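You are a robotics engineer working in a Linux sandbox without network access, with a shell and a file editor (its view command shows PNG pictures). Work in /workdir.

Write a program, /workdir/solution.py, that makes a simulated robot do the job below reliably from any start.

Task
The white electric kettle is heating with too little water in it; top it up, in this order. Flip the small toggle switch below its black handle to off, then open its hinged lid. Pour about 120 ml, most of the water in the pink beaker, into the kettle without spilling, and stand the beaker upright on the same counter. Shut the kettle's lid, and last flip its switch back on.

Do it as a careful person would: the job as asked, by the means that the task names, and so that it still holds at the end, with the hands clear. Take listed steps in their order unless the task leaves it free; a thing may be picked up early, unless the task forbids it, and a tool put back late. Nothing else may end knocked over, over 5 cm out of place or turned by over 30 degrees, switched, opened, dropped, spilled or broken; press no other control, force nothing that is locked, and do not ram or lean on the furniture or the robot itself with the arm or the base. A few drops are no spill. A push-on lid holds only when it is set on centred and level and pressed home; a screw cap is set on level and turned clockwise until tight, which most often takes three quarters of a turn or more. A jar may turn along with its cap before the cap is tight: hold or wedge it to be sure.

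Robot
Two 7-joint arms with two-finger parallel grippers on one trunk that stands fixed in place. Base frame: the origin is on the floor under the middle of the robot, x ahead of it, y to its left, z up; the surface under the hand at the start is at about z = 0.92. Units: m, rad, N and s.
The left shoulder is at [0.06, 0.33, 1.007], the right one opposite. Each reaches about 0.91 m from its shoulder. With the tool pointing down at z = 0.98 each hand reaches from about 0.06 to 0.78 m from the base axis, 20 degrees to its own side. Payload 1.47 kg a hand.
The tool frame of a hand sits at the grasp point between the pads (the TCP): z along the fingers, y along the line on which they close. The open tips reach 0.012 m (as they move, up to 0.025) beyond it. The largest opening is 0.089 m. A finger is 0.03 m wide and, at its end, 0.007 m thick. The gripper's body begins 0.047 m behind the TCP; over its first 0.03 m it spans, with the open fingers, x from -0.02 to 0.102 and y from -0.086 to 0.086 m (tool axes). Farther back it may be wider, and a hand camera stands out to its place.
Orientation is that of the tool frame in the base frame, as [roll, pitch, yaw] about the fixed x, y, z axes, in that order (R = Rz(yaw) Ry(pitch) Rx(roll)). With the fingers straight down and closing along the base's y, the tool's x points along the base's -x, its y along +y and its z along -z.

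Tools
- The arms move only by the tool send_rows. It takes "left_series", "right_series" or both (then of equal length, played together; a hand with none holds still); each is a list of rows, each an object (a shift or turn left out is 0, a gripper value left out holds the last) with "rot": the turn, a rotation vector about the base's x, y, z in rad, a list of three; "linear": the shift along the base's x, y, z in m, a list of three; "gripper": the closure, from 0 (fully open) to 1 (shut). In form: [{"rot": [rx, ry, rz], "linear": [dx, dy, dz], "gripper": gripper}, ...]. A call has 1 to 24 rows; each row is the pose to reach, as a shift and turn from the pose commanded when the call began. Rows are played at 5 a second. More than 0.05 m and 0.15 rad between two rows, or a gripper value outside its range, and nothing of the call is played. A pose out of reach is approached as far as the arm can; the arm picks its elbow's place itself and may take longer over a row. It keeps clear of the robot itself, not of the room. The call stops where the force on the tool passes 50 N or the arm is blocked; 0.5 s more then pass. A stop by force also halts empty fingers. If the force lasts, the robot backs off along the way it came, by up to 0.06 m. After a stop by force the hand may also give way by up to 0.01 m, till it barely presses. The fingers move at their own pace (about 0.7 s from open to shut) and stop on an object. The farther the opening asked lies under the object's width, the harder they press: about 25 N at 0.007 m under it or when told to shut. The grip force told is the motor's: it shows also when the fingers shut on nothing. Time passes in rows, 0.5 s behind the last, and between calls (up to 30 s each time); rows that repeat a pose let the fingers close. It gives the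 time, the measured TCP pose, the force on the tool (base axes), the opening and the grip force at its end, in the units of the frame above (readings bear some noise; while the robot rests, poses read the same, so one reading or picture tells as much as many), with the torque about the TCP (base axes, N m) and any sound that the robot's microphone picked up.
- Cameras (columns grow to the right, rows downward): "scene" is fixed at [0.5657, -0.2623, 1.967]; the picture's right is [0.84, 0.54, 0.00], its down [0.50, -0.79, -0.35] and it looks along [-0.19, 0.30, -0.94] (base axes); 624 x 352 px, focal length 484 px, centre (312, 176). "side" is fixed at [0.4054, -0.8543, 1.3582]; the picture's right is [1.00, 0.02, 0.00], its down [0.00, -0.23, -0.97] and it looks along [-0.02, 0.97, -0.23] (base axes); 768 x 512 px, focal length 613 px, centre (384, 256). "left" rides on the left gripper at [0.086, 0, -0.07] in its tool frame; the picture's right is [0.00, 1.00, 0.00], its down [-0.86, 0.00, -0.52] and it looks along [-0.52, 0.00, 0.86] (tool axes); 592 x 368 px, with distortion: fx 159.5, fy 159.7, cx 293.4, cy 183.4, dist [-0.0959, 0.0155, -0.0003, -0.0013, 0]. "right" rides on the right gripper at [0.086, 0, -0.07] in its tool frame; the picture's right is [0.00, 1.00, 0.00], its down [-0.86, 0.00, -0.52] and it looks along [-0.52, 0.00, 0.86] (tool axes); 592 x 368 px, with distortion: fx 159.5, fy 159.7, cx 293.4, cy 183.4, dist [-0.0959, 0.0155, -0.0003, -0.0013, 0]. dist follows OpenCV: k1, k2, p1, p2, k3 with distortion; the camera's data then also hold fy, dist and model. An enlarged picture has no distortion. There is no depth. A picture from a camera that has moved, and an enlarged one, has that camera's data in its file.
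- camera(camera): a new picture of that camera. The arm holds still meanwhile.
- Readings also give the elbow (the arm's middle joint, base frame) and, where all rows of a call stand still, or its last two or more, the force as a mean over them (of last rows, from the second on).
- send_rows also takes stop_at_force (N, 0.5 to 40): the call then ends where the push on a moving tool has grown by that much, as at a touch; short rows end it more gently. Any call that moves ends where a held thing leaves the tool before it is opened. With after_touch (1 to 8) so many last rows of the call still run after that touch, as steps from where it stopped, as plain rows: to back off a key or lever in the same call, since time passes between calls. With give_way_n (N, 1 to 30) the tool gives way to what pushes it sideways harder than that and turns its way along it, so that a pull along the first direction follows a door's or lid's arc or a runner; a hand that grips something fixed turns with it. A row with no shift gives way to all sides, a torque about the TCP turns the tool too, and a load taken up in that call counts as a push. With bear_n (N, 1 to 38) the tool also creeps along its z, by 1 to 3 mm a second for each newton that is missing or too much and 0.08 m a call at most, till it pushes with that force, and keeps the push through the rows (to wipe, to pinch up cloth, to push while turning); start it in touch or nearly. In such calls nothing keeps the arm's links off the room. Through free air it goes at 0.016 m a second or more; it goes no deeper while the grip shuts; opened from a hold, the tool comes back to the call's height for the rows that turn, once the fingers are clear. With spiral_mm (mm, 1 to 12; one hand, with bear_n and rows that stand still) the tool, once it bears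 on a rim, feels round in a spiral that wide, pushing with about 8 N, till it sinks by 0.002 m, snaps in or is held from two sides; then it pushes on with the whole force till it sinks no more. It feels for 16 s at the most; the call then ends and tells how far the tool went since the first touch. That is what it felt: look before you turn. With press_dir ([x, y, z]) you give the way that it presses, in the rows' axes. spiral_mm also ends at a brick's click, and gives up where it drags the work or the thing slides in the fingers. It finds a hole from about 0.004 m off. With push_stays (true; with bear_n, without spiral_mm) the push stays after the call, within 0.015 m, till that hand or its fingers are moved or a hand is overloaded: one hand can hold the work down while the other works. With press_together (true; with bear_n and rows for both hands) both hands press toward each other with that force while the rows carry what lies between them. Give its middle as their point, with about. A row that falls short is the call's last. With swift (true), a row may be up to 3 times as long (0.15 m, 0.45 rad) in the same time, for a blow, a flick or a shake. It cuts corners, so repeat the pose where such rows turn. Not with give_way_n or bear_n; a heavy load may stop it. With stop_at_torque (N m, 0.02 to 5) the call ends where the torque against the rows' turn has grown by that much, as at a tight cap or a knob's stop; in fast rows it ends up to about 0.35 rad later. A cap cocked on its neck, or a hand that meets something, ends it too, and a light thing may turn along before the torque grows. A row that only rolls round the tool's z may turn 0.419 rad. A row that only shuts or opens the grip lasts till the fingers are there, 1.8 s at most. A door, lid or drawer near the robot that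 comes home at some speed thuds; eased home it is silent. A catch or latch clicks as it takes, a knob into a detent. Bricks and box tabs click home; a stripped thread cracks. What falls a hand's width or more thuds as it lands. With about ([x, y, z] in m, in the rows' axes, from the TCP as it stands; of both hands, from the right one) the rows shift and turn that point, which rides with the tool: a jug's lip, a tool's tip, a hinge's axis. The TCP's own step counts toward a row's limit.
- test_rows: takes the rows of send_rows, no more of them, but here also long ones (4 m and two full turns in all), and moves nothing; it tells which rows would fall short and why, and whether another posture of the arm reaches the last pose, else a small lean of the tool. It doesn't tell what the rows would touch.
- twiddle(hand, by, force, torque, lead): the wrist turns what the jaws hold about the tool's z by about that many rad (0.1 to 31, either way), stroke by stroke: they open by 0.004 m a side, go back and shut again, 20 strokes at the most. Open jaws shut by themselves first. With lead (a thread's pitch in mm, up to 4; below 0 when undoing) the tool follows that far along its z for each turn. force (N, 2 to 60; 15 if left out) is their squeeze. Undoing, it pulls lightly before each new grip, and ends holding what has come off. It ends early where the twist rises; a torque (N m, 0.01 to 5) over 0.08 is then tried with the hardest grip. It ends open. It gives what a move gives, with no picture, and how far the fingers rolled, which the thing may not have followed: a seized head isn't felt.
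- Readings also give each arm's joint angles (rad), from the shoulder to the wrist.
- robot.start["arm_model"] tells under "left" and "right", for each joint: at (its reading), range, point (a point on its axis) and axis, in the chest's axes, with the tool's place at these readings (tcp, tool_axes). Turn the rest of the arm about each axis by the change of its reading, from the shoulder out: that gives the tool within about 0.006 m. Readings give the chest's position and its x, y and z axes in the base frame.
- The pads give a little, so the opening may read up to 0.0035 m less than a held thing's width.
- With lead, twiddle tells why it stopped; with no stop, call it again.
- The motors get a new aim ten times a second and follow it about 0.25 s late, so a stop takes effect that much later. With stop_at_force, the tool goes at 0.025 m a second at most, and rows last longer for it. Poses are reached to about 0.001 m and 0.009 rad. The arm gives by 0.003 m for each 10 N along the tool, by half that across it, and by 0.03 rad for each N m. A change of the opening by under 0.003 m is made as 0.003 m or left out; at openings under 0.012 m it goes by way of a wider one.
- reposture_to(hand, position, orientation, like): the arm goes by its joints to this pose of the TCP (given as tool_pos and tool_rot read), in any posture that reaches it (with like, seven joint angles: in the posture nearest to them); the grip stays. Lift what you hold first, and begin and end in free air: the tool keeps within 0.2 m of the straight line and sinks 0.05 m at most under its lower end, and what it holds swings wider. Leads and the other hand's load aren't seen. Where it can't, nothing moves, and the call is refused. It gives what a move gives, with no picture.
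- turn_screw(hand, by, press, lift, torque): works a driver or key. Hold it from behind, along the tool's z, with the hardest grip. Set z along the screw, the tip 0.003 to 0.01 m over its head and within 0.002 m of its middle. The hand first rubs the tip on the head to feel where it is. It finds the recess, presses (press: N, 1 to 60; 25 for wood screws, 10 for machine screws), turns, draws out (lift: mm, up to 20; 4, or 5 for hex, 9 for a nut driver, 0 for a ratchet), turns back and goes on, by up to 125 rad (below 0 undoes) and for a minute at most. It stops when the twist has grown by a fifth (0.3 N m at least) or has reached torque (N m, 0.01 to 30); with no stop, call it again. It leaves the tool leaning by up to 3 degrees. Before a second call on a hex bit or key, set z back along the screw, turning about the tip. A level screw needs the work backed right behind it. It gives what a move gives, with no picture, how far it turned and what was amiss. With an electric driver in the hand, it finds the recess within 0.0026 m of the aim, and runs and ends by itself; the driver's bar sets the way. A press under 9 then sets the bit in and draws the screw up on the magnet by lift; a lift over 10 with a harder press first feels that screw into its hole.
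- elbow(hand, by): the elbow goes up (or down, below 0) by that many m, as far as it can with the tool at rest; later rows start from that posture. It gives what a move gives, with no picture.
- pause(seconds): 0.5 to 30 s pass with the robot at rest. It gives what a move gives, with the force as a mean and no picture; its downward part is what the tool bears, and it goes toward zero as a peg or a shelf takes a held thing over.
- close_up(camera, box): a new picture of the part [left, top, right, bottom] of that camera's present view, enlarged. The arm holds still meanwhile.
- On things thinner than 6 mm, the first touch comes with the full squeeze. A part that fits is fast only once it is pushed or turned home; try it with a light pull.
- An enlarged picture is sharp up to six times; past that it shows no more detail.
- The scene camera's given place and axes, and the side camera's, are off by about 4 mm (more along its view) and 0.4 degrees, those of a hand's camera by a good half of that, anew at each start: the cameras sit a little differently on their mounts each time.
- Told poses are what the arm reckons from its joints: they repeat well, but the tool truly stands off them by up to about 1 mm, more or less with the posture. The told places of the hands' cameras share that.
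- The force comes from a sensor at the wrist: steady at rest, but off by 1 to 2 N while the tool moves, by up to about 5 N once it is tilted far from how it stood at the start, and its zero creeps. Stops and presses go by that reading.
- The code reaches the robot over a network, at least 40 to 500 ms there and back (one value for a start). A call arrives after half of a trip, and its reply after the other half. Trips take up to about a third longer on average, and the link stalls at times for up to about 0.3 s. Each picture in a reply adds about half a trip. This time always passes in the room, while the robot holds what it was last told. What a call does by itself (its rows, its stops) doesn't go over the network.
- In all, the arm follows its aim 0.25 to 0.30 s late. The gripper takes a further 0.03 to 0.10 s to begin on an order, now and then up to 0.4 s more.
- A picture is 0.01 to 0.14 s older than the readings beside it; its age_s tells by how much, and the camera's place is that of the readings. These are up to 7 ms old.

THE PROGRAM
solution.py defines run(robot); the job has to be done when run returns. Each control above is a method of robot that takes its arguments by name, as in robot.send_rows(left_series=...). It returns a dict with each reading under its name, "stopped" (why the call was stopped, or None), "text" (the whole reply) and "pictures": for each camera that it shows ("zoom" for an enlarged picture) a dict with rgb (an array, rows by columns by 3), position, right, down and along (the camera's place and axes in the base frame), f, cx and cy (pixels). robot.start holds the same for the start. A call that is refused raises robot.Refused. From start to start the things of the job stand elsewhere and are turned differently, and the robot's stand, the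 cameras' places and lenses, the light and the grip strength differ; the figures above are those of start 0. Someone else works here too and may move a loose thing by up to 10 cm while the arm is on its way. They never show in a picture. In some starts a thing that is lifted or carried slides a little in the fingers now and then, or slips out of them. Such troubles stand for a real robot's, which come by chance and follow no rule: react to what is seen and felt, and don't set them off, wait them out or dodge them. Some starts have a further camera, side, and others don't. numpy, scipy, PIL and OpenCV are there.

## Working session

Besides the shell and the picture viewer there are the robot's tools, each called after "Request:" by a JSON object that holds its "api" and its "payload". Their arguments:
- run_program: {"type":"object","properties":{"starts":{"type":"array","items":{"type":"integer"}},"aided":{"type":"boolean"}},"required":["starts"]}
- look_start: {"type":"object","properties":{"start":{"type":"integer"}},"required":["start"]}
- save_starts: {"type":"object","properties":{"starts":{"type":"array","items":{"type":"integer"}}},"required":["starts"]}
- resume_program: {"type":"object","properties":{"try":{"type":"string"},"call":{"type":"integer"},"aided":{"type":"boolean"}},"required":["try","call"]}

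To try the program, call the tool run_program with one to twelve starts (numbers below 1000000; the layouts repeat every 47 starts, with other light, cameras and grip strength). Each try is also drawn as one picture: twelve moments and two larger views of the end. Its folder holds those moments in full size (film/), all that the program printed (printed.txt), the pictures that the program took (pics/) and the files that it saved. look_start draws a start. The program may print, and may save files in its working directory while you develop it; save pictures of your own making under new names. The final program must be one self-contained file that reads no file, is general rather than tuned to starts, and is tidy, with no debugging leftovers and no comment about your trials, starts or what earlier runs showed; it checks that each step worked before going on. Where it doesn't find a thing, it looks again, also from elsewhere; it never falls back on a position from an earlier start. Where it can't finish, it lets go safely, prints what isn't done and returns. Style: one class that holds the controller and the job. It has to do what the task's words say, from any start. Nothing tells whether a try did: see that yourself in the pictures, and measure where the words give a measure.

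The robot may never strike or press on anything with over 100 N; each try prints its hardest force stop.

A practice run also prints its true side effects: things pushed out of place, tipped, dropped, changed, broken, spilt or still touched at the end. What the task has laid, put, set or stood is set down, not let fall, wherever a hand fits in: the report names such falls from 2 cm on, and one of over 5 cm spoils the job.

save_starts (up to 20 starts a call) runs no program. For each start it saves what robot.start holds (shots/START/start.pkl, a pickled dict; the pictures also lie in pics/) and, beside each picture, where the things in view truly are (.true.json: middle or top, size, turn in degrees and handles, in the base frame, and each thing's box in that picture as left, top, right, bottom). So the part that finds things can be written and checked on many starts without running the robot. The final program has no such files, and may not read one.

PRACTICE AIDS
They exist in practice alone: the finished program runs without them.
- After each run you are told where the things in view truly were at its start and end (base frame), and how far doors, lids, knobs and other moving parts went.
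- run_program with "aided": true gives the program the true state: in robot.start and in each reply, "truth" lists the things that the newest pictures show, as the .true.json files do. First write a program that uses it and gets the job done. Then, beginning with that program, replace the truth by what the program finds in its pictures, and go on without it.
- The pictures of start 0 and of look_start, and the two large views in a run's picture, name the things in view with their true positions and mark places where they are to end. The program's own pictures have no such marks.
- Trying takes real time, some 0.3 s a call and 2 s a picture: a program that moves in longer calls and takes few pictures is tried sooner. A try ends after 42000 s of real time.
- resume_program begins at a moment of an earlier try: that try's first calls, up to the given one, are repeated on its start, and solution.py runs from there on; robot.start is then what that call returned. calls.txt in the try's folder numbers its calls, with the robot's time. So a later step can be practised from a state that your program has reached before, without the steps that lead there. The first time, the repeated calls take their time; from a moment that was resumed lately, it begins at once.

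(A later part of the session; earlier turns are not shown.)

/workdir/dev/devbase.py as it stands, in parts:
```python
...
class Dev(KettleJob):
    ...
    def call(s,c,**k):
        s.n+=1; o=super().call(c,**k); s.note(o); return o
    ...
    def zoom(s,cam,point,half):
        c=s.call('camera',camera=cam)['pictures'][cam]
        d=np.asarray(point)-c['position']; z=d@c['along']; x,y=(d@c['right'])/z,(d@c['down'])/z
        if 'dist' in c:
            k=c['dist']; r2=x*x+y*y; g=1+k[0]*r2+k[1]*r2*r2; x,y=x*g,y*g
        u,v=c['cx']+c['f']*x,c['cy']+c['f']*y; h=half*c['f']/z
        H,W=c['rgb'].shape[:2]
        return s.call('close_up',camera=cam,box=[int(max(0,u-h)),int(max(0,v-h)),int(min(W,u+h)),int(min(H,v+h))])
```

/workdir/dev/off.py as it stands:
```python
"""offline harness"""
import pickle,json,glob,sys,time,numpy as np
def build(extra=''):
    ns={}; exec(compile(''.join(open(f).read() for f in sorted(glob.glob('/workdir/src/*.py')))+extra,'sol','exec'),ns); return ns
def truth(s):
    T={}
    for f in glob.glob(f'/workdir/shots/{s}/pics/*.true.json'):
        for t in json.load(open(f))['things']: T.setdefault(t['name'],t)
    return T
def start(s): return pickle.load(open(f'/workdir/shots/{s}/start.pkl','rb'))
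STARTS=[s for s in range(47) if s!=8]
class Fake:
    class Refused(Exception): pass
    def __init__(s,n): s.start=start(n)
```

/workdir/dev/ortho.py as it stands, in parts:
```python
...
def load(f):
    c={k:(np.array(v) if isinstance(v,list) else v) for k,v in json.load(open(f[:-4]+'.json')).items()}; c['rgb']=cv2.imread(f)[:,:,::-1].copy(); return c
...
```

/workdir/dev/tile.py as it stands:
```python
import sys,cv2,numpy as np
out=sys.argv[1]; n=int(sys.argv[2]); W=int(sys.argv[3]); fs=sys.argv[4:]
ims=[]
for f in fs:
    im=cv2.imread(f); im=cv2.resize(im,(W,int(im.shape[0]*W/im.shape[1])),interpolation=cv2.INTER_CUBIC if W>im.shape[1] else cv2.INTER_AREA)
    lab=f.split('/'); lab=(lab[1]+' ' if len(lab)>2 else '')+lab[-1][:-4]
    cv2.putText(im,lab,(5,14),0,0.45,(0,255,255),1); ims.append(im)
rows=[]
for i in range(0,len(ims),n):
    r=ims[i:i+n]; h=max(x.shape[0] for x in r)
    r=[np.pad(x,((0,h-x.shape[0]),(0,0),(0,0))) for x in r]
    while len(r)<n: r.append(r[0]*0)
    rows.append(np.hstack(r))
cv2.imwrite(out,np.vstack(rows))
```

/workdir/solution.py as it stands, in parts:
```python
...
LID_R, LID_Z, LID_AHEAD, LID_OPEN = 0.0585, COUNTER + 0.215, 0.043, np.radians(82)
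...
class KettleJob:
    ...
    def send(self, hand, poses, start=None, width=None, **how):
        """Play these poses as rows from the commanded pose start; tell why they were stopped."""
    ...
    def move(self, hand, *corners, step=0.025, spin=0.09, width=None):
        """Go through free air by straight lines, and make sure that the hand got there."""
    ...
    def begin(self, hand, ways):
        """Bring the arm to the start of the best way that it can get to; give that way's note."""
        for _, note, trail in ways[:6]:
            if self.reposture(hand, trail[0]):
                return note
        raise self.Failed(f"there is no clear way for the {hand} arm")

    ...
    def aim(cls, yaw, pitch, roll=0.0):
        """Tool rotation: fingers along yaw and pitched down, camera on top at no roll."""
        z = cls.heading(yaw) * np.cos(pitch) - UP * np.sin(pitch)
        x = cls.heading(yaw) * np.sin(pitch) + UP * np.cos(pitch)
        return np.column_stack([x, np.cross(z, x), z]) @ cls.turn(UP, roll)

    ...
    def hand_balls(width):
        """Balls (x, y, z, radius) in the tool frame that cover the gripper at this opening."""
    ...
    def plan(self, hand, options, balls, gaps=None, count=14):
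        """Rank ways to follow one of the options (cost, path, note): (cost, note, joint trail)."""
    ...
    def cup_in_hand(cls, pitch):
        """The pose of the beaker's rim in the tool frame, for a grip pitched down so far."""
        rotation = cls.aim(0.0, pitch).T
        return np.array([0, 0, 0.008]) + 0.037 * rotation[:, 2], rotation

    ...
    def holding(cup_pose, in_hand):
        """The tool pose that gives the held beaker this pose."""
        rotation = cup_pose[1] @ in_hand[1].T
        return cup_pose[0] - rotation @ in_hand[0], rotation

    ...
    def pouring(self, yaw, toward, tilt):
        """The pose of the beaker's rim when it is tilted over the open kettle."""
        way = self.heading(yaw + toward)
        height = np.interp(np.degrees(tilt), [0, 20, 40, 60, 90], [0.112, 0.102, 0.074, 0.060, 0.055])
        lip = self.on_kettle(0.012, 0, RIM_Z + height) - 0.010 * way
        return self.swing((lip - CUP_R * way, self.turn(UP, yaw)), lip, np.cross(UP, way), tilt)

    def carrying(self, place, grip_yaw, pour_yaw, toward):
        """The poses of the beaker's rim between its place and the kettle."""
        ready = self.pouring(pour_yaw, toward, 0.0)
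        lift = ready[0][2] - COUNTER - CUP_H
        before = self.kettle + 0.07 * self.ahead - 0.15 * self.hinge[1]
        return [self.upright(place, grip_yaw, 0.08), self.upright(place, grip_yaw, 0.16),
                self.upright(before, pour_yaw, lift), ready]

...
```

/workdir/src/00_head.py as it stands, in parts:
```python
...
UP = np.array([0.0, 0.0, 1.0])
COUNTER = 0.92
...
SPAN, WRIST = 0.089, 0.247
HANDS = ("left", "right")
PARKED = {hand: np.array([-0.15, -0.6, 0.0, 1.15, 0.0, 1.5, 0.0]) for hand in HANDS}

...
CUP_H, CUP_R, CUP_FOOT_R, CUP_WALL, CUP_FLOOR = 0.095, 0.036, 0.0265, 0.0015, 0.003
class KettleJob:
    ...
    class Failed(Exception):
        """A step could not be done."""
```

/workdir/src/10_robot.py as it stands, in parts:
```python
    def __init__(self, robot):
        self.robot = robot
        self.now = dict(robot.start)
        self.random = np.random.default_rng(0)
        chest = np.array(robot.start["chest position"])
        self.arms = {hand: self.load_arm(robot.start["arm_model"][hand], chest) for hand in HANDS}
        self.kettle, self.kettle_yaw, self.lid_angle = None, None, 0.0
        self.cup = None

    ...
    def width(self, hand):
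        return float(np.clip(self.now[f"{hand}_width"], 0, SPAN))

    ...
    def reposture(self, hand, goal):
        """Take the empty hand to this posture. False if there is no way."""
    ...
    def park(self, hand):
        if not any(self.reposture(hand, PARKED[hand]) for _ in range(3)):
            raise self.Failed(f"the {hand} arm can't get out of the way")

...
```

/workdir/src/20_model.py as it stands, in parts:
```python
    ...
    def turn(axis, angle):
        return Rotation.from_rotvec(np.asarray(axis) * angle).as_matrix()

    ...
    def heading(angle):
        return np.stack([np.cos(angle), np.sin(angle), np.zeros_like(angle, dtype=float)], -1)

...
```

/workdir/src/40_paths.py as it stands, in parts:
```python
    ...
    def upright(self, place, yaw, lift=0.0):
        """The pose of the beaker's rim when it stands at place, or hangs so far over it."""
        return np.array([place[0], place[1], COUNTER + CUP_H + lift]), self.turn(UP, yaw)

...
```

View /workdir/dev/m.png

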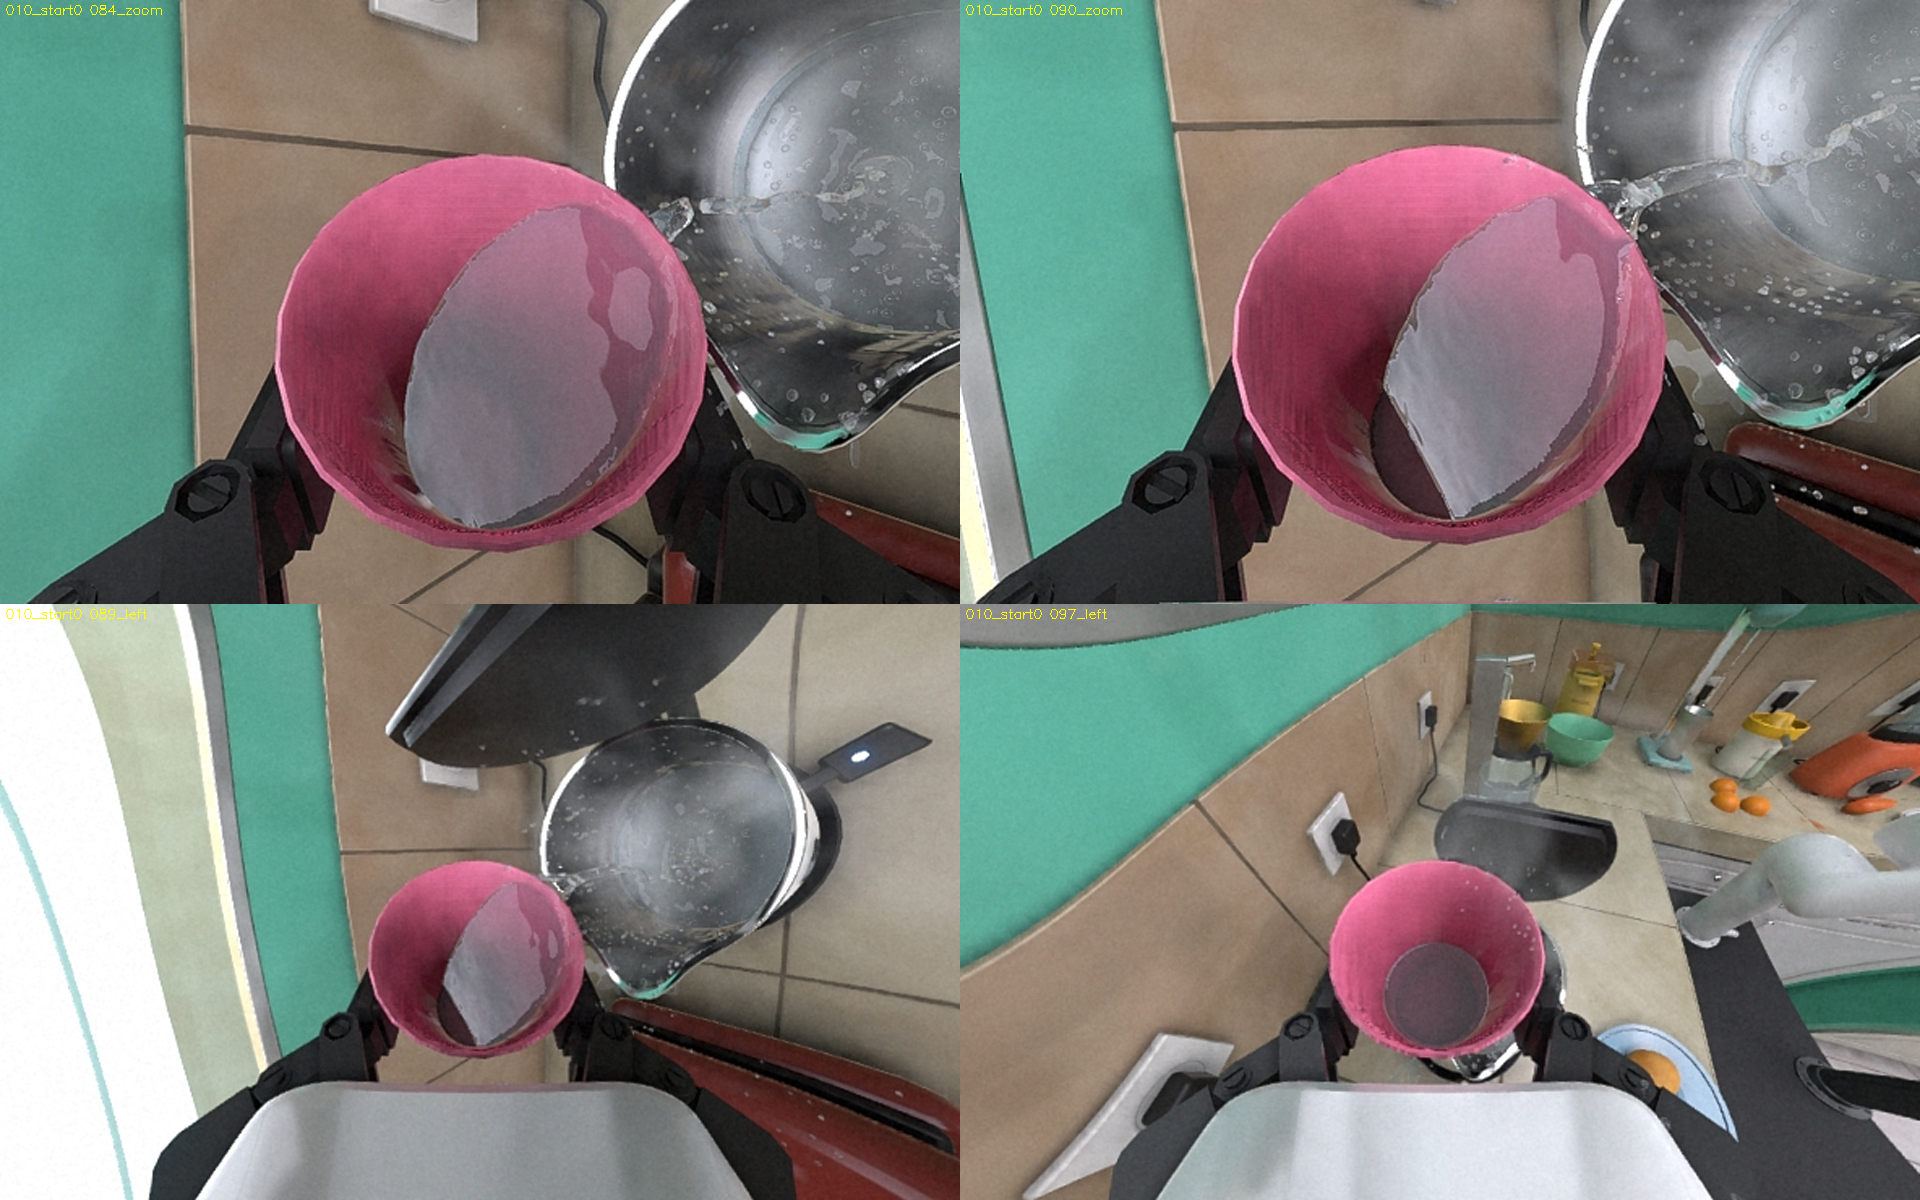

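View /workdir/runs/010_start0/film.png

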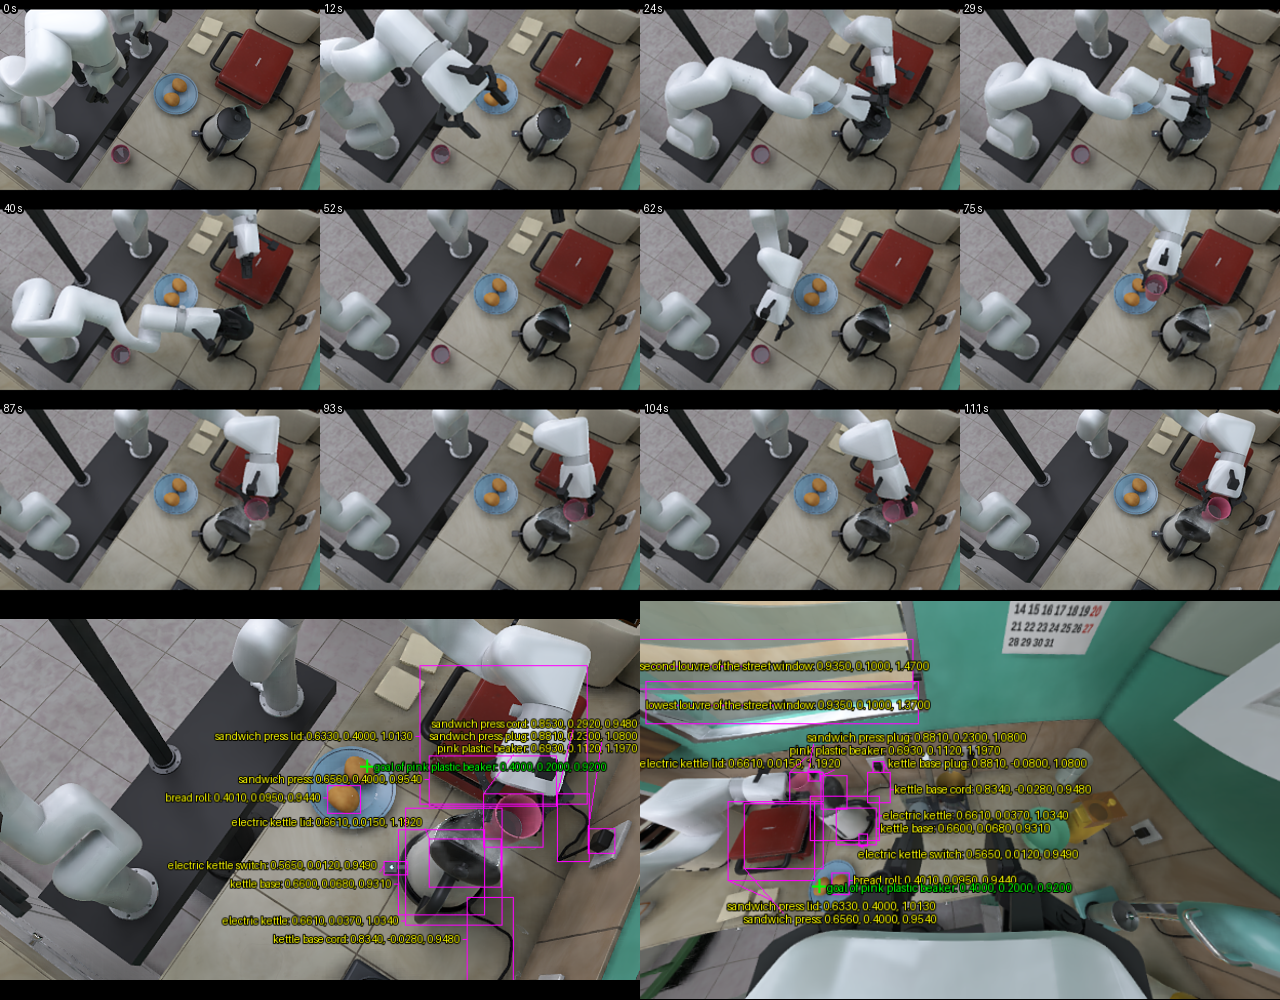

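```bash
cd /workdir; cat > dev/e6.py <<'E'
    def go(s):
        rad=np.radians; s.kettle=np.array([.66,.068,0]); s.kettle_yaw=np.pi/2; s.lid_angle=LID_OPEN
        gy,p,py,tw=rad([-81.44,25,-75,-60]); ih=s.cup_in_hand(p)
        opts=[(0,[(np.array([.47,y,1.10]),s.aim(rad(a),rad(-8)))]*2,0) for y,a in((.05,15),(.0,25),(.08,8))]
        s.begin('right',s.plan('right',opts,s.hand_balls(.045),count=30))
        def tilt(a,b,step):
            n=int(np.ceil(abs(b-a)/step))
            r=s.send('left',[s.holding(s.pouring(py,tw,x),ih) for x in rad(np.linspace(a,b,n+1)[1:])]); 
            print(b,r,s.now['time_s'],s.now['left_wrist_force'],s.now['left_width'])
        s.zoom('right',[.68,.11,1.16],.07); box=[200,60,360,160]
        c=s.now['pictures']['zoom']
        last=0
        for a in (42,48,54,60,68):
            tilt(last,a,4 if a==42 else 1); last=a; s.zoom('right',[.68,.11,1.16],.07)
        tilt(last,0,4); s.zoom('right',[.68,.11,1.16],.07)
        s.move('left',s.holding(s.carrying([.4,-.2],gy,py,tw)[2],ih))
        s.zoom('scene',[.70,.15,.92],.12)
def run(robot): Dev(robot).go()
E
cat src/*.py dev/devbase.py dev/e6.py > solution.py
```

```text
(no output)
```

Request:
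{"api": "resume_program", "payload": {"try": "009_start0", "call": 54}}

```text
start 0: the program ran to its end; ended at 109 s after 27 calls; force stops 0; side effects: pink beaker is still touched; picture: runs/011_start0/film.png
truly, at the start (base frame, m): electric kettle switch middle [0.564, 0.013, 0.949], turned to 14.0 degrees (shut 0.0, open 14.0); electric kettle lid middle [0.661, 0.065, 1.135], turned to -0.0 degrees (shut 0.0, open 82.0); pink plastic beaker middle [0.362, -0.225, 0.968], turned -80.0 degrees; electric kettle middle [0.66, 0.037, 1.034], turned -90.0 degrees; street counter top [0.4, 0.2, 0.92], turned 90.0 degrees; bread roll middle [0.396, 0.168, 0.944]; bread roll middle [0.401, 0.095, 0.944]; enamel plate middle [0.4, 0.13, 0.929], turned 90.0 degrees
truly, at the end (base frame, m): electric kettle switch middle [0.565, 0.012, 0.949], turned to 14.0 degrees (shut 0.0, open 14.0); electric kettle lid middle [0.661, 0.015, 1.192], turned to 82.0 degrees (shut 0.0, open 82.0); pink plastic beaker middle [0.509, 0.137, 1.195], turned -72.0 degrees; electric kettle middle [0.661, 0.037, 1.034], turned -89.0 degrees; street counter top [0.4, 0.2, 0.92], turned 90.0 degrees; bread roll middle [0.401, 0.095, 0.944]; enamel plate middle [0.4, 0.13, 0.929], turned 90.0 degrees; bread roll middle [0.396, 0.168, 0.944]; kettle base middle [0.66, 0.068, 0.931], turned -90.0 degrees; sandwich press switch middle [0.519, 0.29, 0.948], turned to -7.0 degrees (shut -7.0, open 7.0); sandwich press lid middle [0.633, 0.4, 1.013], turned to -0.0 degrees (shut 0.0, open 100.0); coffee maker tank middle [0.67, -0.245, 1.036], turned -90.0 degrees; sandwich press middle [0.656, 0.4, 0.954], turned -90.0 degrees; sandwich press plug middle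 [0.881, 0.23, 1.08], turned -90.0 degrees; kettle base cord middle [0.834, -0.028, 0.948]; slice of bread middle [0.365, 0.419, 0.927]
truly, parts that move: electric kettle switch turns from 0 (shut) to 14 (open) degrees: 14 at the start, 14 to 14 on the way, 14 at the end; electric kettle lid turns from 0 (shut) to 82 (open) degrees: -0 at the start, -0 to 82 on the way, 82 at the end; lowest louvre of the street window turns from 0 (shut) to 70 (open) degrees: 35 at the start, 35 to 35 on the way, 35 at the end; sandwich press lid turns from 0 (shut) to 100 (open) degrees: -0 at the start, -0 to -0 on the way, -0 at the end; sandwich press switch turns from -7 (shut) to 7 (open) degrees: -7 at the start, -7 to -7 on the way, -7 at the end; second louvre of the street window turns from 0 (shut) to 70 (open) degrees: 35 at the start, 35 to 35 on the way, 35 at the end; left dry goods cupboard door turns from 0 (shut) to 90 (open) degrees: 0 at the start, 0 to 0 on the way, 0 at the end; street window lever turns from 0 (shut) to 70 (open) degrees: 35 at the start, 35 to 35 on the way, 35 at the end
42 None 92.5 [-0.7, 1.5, -1.9] 0.0677
48 None 94.6 [-0.6, 1.6, -1.9] 0.0677
54 None 96.8 [-0.3, 2.1, -2.0] 0.0677
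60 None 99.0 [-0.9, 2.0, -1.3] 0.0677
68 None 101.6 [-0.8, 1.9, -1.4] 0.0677
0 None 106.0 [-1.4, 1.3, -1.2] 0.0677
```

```bash
cd /workdir; python dev/tile.py dev/m.png 3 640 $(ls runs/011_start0/pics/*zoom*.png | tail -8)
```

```text
(no output)
```

View /workdir/dev/m.png

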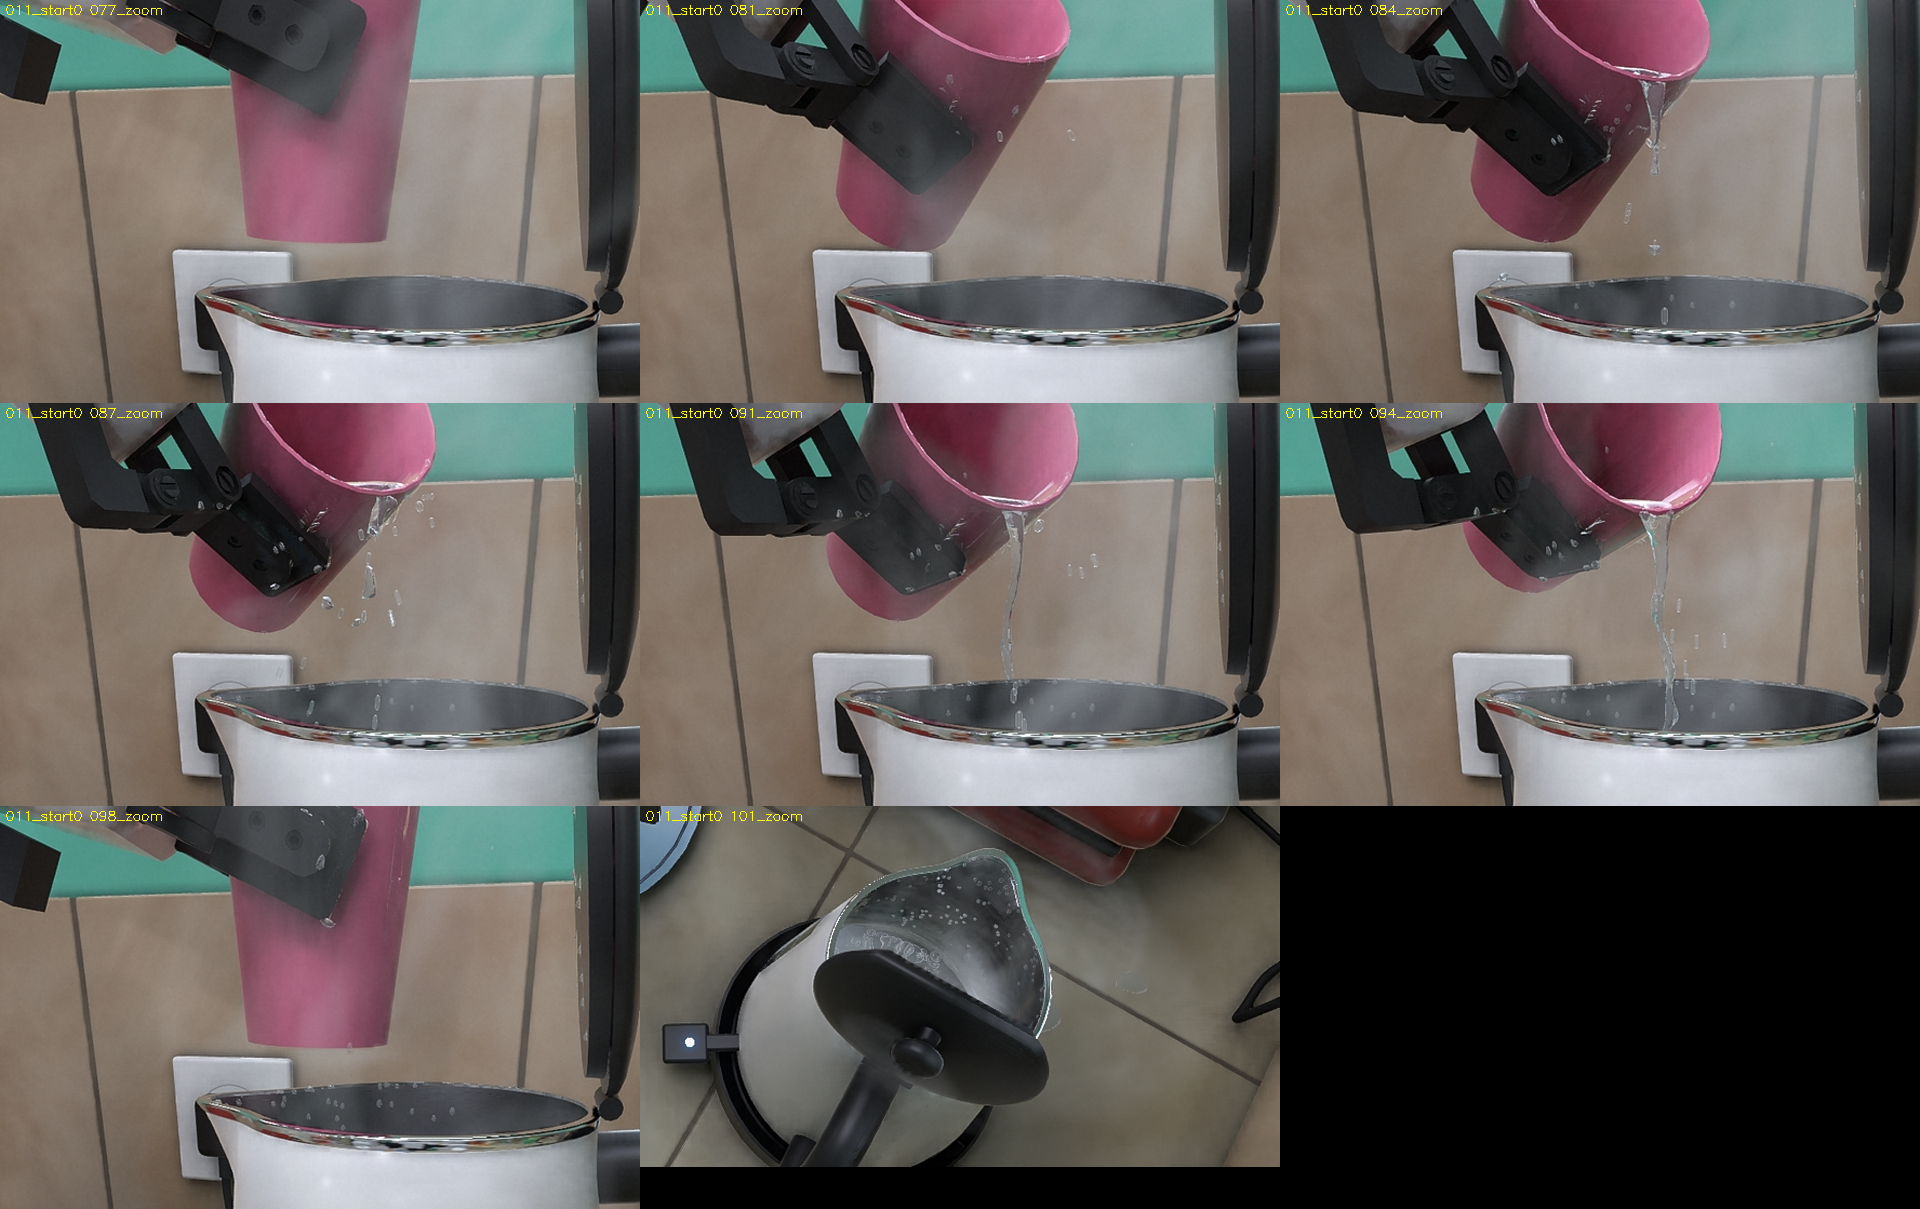

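```bash
cd /workdir; cat runs/009_start0/pics/059_zoom.json; echo; cat runs/009_start0/pics/058_left.json | head -c 700; echo; python - <<'E'
import sys; sys.path.insert(0,'dev')
from off import *
from ortho import *
import cv2
s=start(0); print({k:(list(v.keys())) for k,v in s['pictures'].items()})
# colour statistics of the beaker and others in scene pictures
ims=[]
for n in [0,1,2,3,4,5,6,7,9,10,11,12]:
    v=start(n)['pictures']['scene']; rgb=cv2.GaussianBlur(v['rgb'].astype(np.float32),(0,0),.7)
    L=np.log(rgb+6); rg=L[...,0]-L[...,1]; bg=L[...,2]-L[...,1]
    print(n,np.median(rg).round(2),np.median(bg).round(2),end=' | ')
    rg-=np.median(rg); bg-=np.median(bg)
    p=np.minimum(rg,3*bg)
    a=np.hstack([v['rgb'][:,:,::-1],cv2.applyColorMap(np.clip(p*255,0,255).astype(np.uint8),cv2.COLORMAP_INFERNO)]); ims.append(cv2.resize(a,(640,200)))
cv2.imwrite('dev/m.png',np.vstack([np.hstack(ims[i:i+3]) for i in range(0,12,3)]))
E
```

```text
{"position": [0.3564, -0.1875, 1.0874], "right": [-0.9879, -0.1555, 0.0027], "down": [-0.1299, 0.8163, -0.5629], "along": [0.0854, -0.5564, -0.8266], "f": 314.8, "cx": 294.9, "cy": 146.0, "age_s": 0.037}
{"position": [0.3564, -0.1875, 1.0874], "right": [-0.9879, -0.1555, 0.0027], "down": [-0.13, 0.8163, -0.5628], "along": [0.0853, -0.5563, -0.8266], "f": 159.5, "cx": 293.4, "cy": 183.4, "fy": 159.7, "dist": [-0.0959, 0.0155, -0.0003, -0.0013, 0], "model": "radial", "age_s": 0.02}
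{'scene': ['position', 'right', 'down', 'along', 'f', 'cx', 'cy', 'age_s', 'rgb'], 'right': ['position', 'right', 'down', 'along', 'f', 'cx', 'cy', 'fy', 'dist', 'model', 'age_s', 'rgb'], 'left': ['position', 'right', 'down', 'along', 'f', 'cx', 'cy', 'fy', 'dist', 'model', 'age_s', 'rgb'], 'side': ['position', 'right', 'down', 'along', 'f', 'cx', 'cy', 'age_s', 'rgb']}
0 0.01 -0.05 | 1 0.03 -0.08 | 2 0.15 -0.15 | 3 0.04 -0.11 | 4 0.06 -0.15 | 5 0.02 -0.07 | 6 -0.02 -0.02 | 7 0.08 -0.16 | 9 0.02 -0.06 | 10 -0.02 -0.01 | 11 0.1 -0.14 | 12 0.04 -0.1 | 
```

View /workdir/dev/m.png

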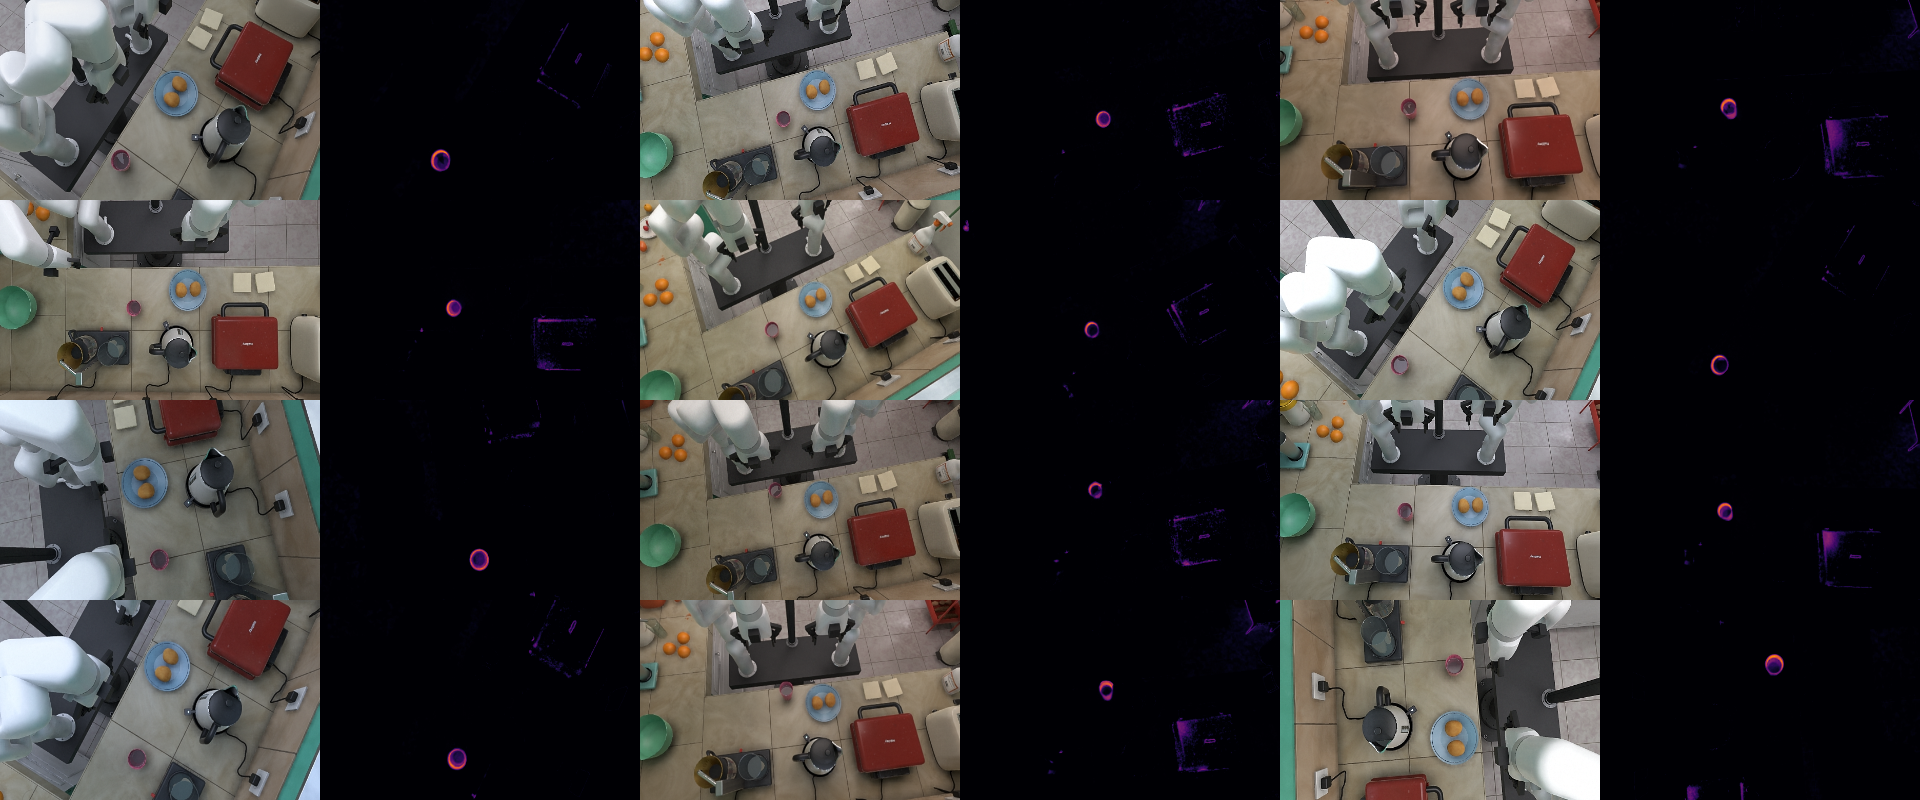

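```bash
cd /workdir; cat > src/30_vision.py <<'E'
    # ------------------------------------------------------------------ pictures

    @staticmethod
    def colours(view, blur):
        """Logarithms of red, green and blue."""
        return np.log(cv2.GaussianBlur(view["rgb"].astype(np.float32), (0, 0), blur) + 6)

    def load_camera(self, name, view):
        """A camera's data with its colour cast; those of a hand's camera in the tool frame."""
        position, rotation = self.pose(name) if name in HANDS else (np.zeros(3), np.eye(3))
        colours = self.colours(view, 1.0)
        return dict(view, position=(view["position"] - position) @ rotation,
                    cast=np.median(colours - colours[..., 1:2], axis=(0, 1)),
                    **{axis: np.array(view[axis]) @ rotation for axis in AXES})

    @staticmethod
    def project(view, points):
        """The pixels (column, row) at which points appear."""
        x, y, z = ((points - np.array(view["position"])) @ np.array(view[axis]) for axis in AXES)
        x, y = x / np.maximum(z, 1e-3), y / np.maximum(z, 1e-3)
        k1, k2 = view.get("dist", (0, 0))[:2]
        square = x * x + y * y
        scale = view["f"] * (1 + k1 * square + k2 * square ** 2)
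        return np.stack([view["cx"] + scale * x, view["cy"] + scale * y], -1)

    def sample(self, view, image, points):
        """The image's values where these points appear, NaN beyond its border."""
        pixels = self.project(view, points) - 0.5
        return ndimage.map_coordinates(image, [pixels[..., 1], pixels[..., 0]], order=1, cval=np.nan)

    def look(self, camera, point=None, half=0.0):
        """A new picture; with a point, enlarged to what lies within half of it."""
        view = dict(self.cameras[camera])
        if camera in HANDS:
            position, rotation = self.pose(camera)
            view.update({axis: rotation @ view[axis] for axis in AXES},
                        position=position + rotation @ view["position"])
        if point is not None:
            ring = [view[axis] * side * half for axis in AXES[:2] for side in (-1, 1)]
            pixels = np.clip(self.project(view, point + np.array(ring)), 0, view["rgb"].shape[1::-1])
            if np.ptp(pixels, axis=0).min() > 16:
                box = [int(edge) for edge in (*pixels.min(0), *pixels.max(0))]
                zoom = self.call("close_up", camera=camera, box=box)["pictures"]["zoom"]
                return dict(zoom, cast=view["cast"])
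        return dict(self.call("camera", camera=camera)["pictures"][camera], cast=view["cast"])

    def peer(self, hand, point):
        """Take the hand's camera over this point. False if there is no way."""
        bearing = np.arctan2(*(point - self.arms[hand]["points"][1])[1::-1])
        options = []
        for askew, pitch in itertools.product(np.radians([-25, 0, 25]), np.radians([45, 55])):
            rotation = self.aim(bearing + askew, pitch)
            tcp = np.array([*point[:2], COUNTER + 0.49]) - rotation @ self.cameras[hand]["position"]
            options.append((abs(askew) - pitch, [(tcp, rotation)], None))
        ways = self.plan(hand, options, self.hand_balls(self.width(hand)))
        return any(self.reposture(hand, trail[0]) for _, _, trail in ways[:4])

    def search(self):
        """Pictures of the counter from one camera after another, then from other places."""
        for camera in sorted(self.cameras, key=lambda name: (name in HANDS, name)):
            yield self.look(camera)
        for x, y in itertools.product((0.55, 0.35), (0.0, -0.25, 0.25)):
            hand = "left" if y > 0 else "right"
            view = self.peer(hand, np.array([x, y, COUNTER])) and self.look(hand)
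            self.park(hand)
            if view:
                yield view

    # ------------------------------------------------------------------ seeing the beaker

    def pink_outlines(self, view):
        """For each pink patch, the lines of sight (right, down, 1) to its convex outline."""
        red, green, blue = np.moveaxis(self.colours(view, 0.7) - view["cast"], -1, 0)
        pink = np.minimum(red - green, 3 * (blue - green))
        pink *= np.clip((np.exp(red) - 20) / 30, 0, 1)  # not its gleam on the black fingers
        patches, _ = ndimage.label(cv2.morphologyEx(np.uint8(pink > 0.25), cv2.MORPH_CLOSE, np.ones((3, 3))))
        lens = np.array([[view["f"], 0, view["cx"]], [0, view["f"], view["cy"]], [0, 0, 1]])
        for label in np.flatnonzero(np.bincount(patches.ravel()) > 40)[1:]:
            pixels = np.argwhere(patches == label)[:, ::-1] + 0.5
            hull = cv2.convexHull(np.float32(pixels))
            yield cv2.undistortPoints(hull, lens, np.float64(view.get("dist", np.zeros(5))))[:, 0]

    def cup_circle(self, pose, depth, radius, count=72):
        """Points round the beaker, so far under its rim."""
        ring = self.heading(np.arange(count) * 2 * np.pi / count)
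        return pose[0] + (np.multiply.outer(radius, ring) - np.multiply.outer(depth, UP)[..., None, :]) @ pose[1].T

    def fit_cup(self, view, outline, pose_of, start, spread):
        """Fit the beaker's pose, given by pose_of(values), to an outline: the pose and the misfit."""
        ways = self.heading(np.arange(36) * np.pi / 18)[:, :2].T
        axes, seen = np.column_stack([view[axis] for axis in AXES]), (outline @ ways).max(0)
        distance = (pose_of(start)[0] - view["position"]) @ axes[:, 2]

        def misses(values):
            points = self.cup_circle(pose_of(values), np.array([0, CUP_H]), np.array([CUP_R, CUP_FOOT_R]))
            local = (points.reshape(-1, 3) - view["position"]) @ axes
            return (((local[:, :2] / local[:, 2:]) @ ways).max(0) - seen) * distance

        for scale in 0.004, max(0.0005, distance / view["f"]):
            values = least_squares(lambda v: np.append(misses(v), 0.0003 * (v - start) / spread),
                                   start if scale == 0.004 else values,
                                   loss="cauchy", f_scale=scale, x_scale=spread).x
        return pose_of(values), np.percentile(abs(misses(values)), 65) / (0.0015 + distance / view["f"])

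    def standing_cup(self, view):
        """Where the beaker stands upright on the counter in this picture, or None."""
        found = []
        for outline in self.pink_outlines(view):
            ray = np.column_stack([view[axis] for axis in AXES]) @ [*0.5 * (outline.min(0) + outline.max(0)), 1]
            along = (COUNTER + 0.07 - view["position"][2]) / min(ray[2], -1e-3)
            if along < 1.5:
                pose, misfit = self.fit_cup(view, outline, lambda place: self.upright(place, 0),
                                            (view["position"] + along * ray)[:2], np.array([0.1, 0.1]))
                found.append((misfit, *pose[0][:2]))
        self.dbgm = min(found, default=(9,))[0]
        return np.array([*min(found)[1:], 0]) if found and min(found)[0] < 1 else None

    def held_cup(self, hand, in_hand):
        """Look at the beaker in the hand: its pose in the tool frame, and the ml that it holds."""
        position, rotation = self.pose(hand)
        rim, turned = position + rotation @ in_hand[0], rotation @ in_hand[1]

        def pose_of(values):
            return rim + values[:3], self.turn([*values[3:], 0], 1) @ turned

        for half in 0.05, 0.06, 0.08:
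            view = self.look(hand, rim, half)
            fits = [self.fit_cup(view, outline, pose_of, np.zeros(5), np.array([0.01] * 3 + [0.05] * 2))
                    for outline in self.pink_outlines(view) if np.ptp(outline, axis=0).min() > 0.4]
            pose, misfit = min(fits, key=lambda fit: fit[1], default=(None, 1))
            self.dbgm = misfit
            if misfit < 0.5:
                return (rotation.T @ (pose[0] - position), rotation.T @ pose[1]), self.water(view, pose)
        raise self.Failed("the beaker is not seen in the hand")

    @staticmethod
    def bore(depth):
        """The beaker's inner radius so far under its rim."""
        return CUP_R - CUP_WALL + (CUP_FOOT_R - CUP_R) * depth / CUP_H

    def volume(self, level, tilt=0.0):
        """The ml under a water surface that meets the tilted beaker's axis so far under the rim."""
        depth = (np.arange(400) + 0.5) / 400 * (CUP_H - CUP_FLOOR)
        radius = self.bore(depth)
        cut = np.clip((level - depth) / (max(np.tan(tilt), 1e-3) * radius), -1, 1)
        areas = radius ** 2 * (np.arccos(cut) - cut * np.sqrt(1 - cut ** 2))
        return 1e6 * areas.mean() * (CUP_H - CUP_FLOOR)

    def water(self, view, pose):
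        """The ml in the beaker, from where its pink wall turns grey."""
        red, green, _ = np.moveaxis(self.colours(view, 1.0), -1, 0)
        levels = np.arange(0.008, CUP_H - CUP_FLOOR + 0.005, 0.00025)
        ring = self.cup_circle(pose, 0.0, 1.0) - pose[0]
        depth = levels[:, None] + self.bore(levels)[:, None] * ring[:, 2] / pose[1][2, 2]
        wall = pose[0] + self.bore(depth)[..., None] * ring - depth[..., None] * pose[1][:, 2]
        facing = ring @ (view["position"] - pose[0]) < 0.012
        greying = -ndimage.gaussian_filter1d(self.sample(view, red - green, wall[:, facing]), 4, 0, order=1)
        strength = np.nan_to_num(greying).clip(0, 0.02).mean(1)
        self.dbgw = levels, strength
        return self.volume(levels[strength.argmax()])

E
python - <<'E'
s=open('/workdir/src/00_head.py').read()
s=s.replace('HANDS = ("left", "right")\n','HANDS, AXES = ("left", "right"), ("right", "down", "along")\n')
s=s.replace('        self.kettle, self.kettle_yaw','        self.cameras = {name: self.load_camera(name, view)\n                        for name, view in robot.start["pictures"].items()}\n        self.kettle, self.kettle_yaw')
open('/workdir/src/00_head.py','w').write(s)
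E
cat > dev/v1.py <<'E'
import sys; sys.path.insert(0,'dev')
from off import *
from ortho import load
ns=build(); J=ns['KettleJob']
for cam in ('scene','side','left','right'):
  out=[]; t=time.time()
  for s in range(50):
    if s==8: continue
    j=J(Fake(s)); T=truth(s); 
    if cam not in j.cameras: continue
    v=dict(j.now['pictures'][cam],cast=j.cameras[cam]['cast']); c=j.standing_cup(v); tr=np.array(T['pink plastic beaker']['centre'][:2])
    out.append(f"{s}:"+('None' if c is None else f"{np.linalg.norm(c[:2]-tr)*1e3:.0f}")+f"/{j.dbgm:.1f}")
  print(cam,' '.join(out),time.time()-t)
j=J(Fake(0))
for f in ('049','052','056','059'):
    v=dict(load(f'runs/009_start0/pics/{f}_zoom.png'),cast=j.cameras['left']['cast']); print(f,j.standing_cup(v),j.dbgm)
E
python dev/v1.py
```

```text
Traceback (most recent call last):
  File "/workdir/dev/v1.py", line 10, in <module>
    if cam not in j.cameras: continue
                  ^^^^^^^^^
AttributeError: 'KettleJob' object has no attribute 'cameras'
```

```bash
cd /workdir; grep -n "self.kettle, self.kettle_yaw" src/*.py; python - <<'E'
f='/workdir/src/10_robot.py'
s=open(f).read()
if 'self.cameras' not in s:
    s=s.replace('        self.kettle, self.kettle_yaw','        self.cameras = {name: self.load_camera(name, view)\n                        for name, view in robot.start["pictures"].items()}\n        self.kettle, self.kettle_yaw',1)
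open(f,'w').write(s)
E
python dev/v1.py
```

```text
src/10_robot.py:7:        self.kettle, self.kettle_yaw, self.lid_angle = None, None, 0.0
scene 0:2/0.4 1:3/0.1 2:9/0.3 3:3/0.2 4:8/0.5 5:7/0.3 6:3/0.1 7:6/0.6 9:9/0.4 10:8/0.2 11:3/0.9 12:9/0.3 13:7/0.4 14:9/0.1 15:10/0.5 16:4/0.7 17:6/0.4 18:8/0.2 19:6/0.5 20:14/0.5 21:7/0.3 22:1/0.3 23:5/0.7 24:6/0.7 25:None/1.1 26:3/0.2 27:4/0.7 28:2/0.7 29:8/0.3 30:2/0.4 31:5/0.3 32:6/0.3 33:15/0.7 34:10/0.4 35:None/1.0 36:6/0.2 37:4/0.5 38:11/0.9 39:3/0.4 40:5/0.1 41:6/0.4 42:12/0.4 43:None/1.4 44:5/0.4 45:10/0.4 46:4/0.6 47:3/0.2 48:11/0.2 49:3/0.2 3.1523385047912598
side 0:6/0.4 1:2/0.3 2:4/0.5 3:5/0.3 4:6/0.4 5:12/0.2 6:2/0.2 7:5/0.2 9:7/0.2 10:2/0.3 11:7/0.1 12:7/0.2 13:5/0.4 14:4/0.4 15:5/0.3 16:2/0.2 17:2/0.5 18:3/0.6 19:5/0.5 20:5/0.2 21:2/0.4 22:11/0.3 23:5/0.2 24:5/0.1 25:3/0.2 26:4/0.3 27:5/0.2 28:8/0.4 29:5/0.3 30:4/0.3 31:5/0.2 32:7/0.3 33:2/0.1 34:4/0.3 35:7/0.2 36:4/0.9 37:5/0.7 38:4/0.4 39:8/0.3 40:4/0.3 41:7/0.4 42:2/0.3 43:12/0.4 44:6/0.8 45:5/0.3 46:4/0.2 47:2/0.3 48:7/0.3 49:8/0.2 2.829197645187378
left 0:7/0.6 1:3/0.5 2:3/0.5 3:6/0.5 4:3/0.5 5:4/0.4 6:5/0.5 7:3/0.4 9:4/0.6 10:8/0.7 11:0/0.3 12:5/0.5 13:2/0.5 14:9/0.6 15:3/0.6 16:4/0.4 17:6/0.4 18:7/0.4 19:4/0.3 20:8/0.2 21:6/0.5 22:1/0.3 23:3/0.5 24:1/0.4 25:1/0.7 26:2/0.4 27:8/0.5 28:5/0.4 29:4/0.4 30:3/0.5 31:2/0.4 32:1/0.5 33:6/0.6 34:5/0.3 35:1/0.5 36:4/0.5 37:9/0.4 38:6/0.4 39:5/0.5 40:4/0.3 41:4/0.7 42:10/1.0 43:5/0.7 44:7/0.8 45:3/0.3 46:3/0.4 47:1/0.5 48:9/0.4 49:5/0.3 2.734907388687134
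right 0:2/0.1 1:4/0.1 2:1/0.1 3:2/0.2 4:4/0.3 5:8/0.3 6:4/0.1 7:1/0.2 9:2/0.1 10:3/0.1 11:4/0.3 12:3/0.1 13:2/0.1 14:5/0.1 15:4/0.5 16:2/0.2 17:4/0.3 18:1/0.3 19:2/0.2 20:6/0.2 21:1/0.1 22:5/0.3 23:2/0.1 24:3/0.3 25:4/0.3 26:6/0.3 27:5/0.2 28:8/0.3 29:2/0.2 30:6/0.1 31:1/0.1 32:1/0.1 33:3/0.2 34:1/0.4 35:4/0.2 36:5/0.1 37:2/0.2 38:5/0.2 39:3/0.3 40:5/0.2 41:4/0.4 42:2/0.2 43:4/0.5 44:5/0.1 45:1/0.2 46:1/0.1 47:0/0.1 48:2/0.2 49:2/0.2 2.947366714477539
049 None 1.515042381960189
052 None 1.5759978088152786
056 None 1.7329151334209636
059 None 1.903791069889864
```

```bash
cd /workdir; cat > dev/v2.py <<'E'
import sys; sys.path.insert(0,'dev')
from off import *
from ortho import load
import cv2
ns=build(); J=ns['KettleJob']; j=J(Fake(0)); ims=[]
for f in ('049','052','056'):
    v=dict(load(f'runs/009_start0/pics/{f}_zoom.png'),cast=j.cameras['left']['cast']); im=cv2.resize(v['rgb'][:,:,::-1],None,fx=2,fy=2,interpolation=cv2.INTER_CUBIC)
    pose=j.upright([.362,-.225],0)
    for p in j.project(v,j.cup_circle(pose,np.array([0,.095]),np.array([.036,.0265])).reshape(-1,3)): cv2.circle(im,(int(p[0]*2),int(p[1]*2)),1,(0,255,0),-1)
    for o in j.pink_outlines(v):
        cv2.polylines(im,[np.int32(2*(o*v['f']+[v['cx'],v['cy']]))],True,(255,255,0),1)
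    ims.append(im[150:,250:950])
cv2.imwrite('dev/m.png',np.hstack(ims)); print(j.cameras['left']['cast'])
E
python dev/v2.py
```

```text
[ 0.02453601  0.         -0.04893112]
```

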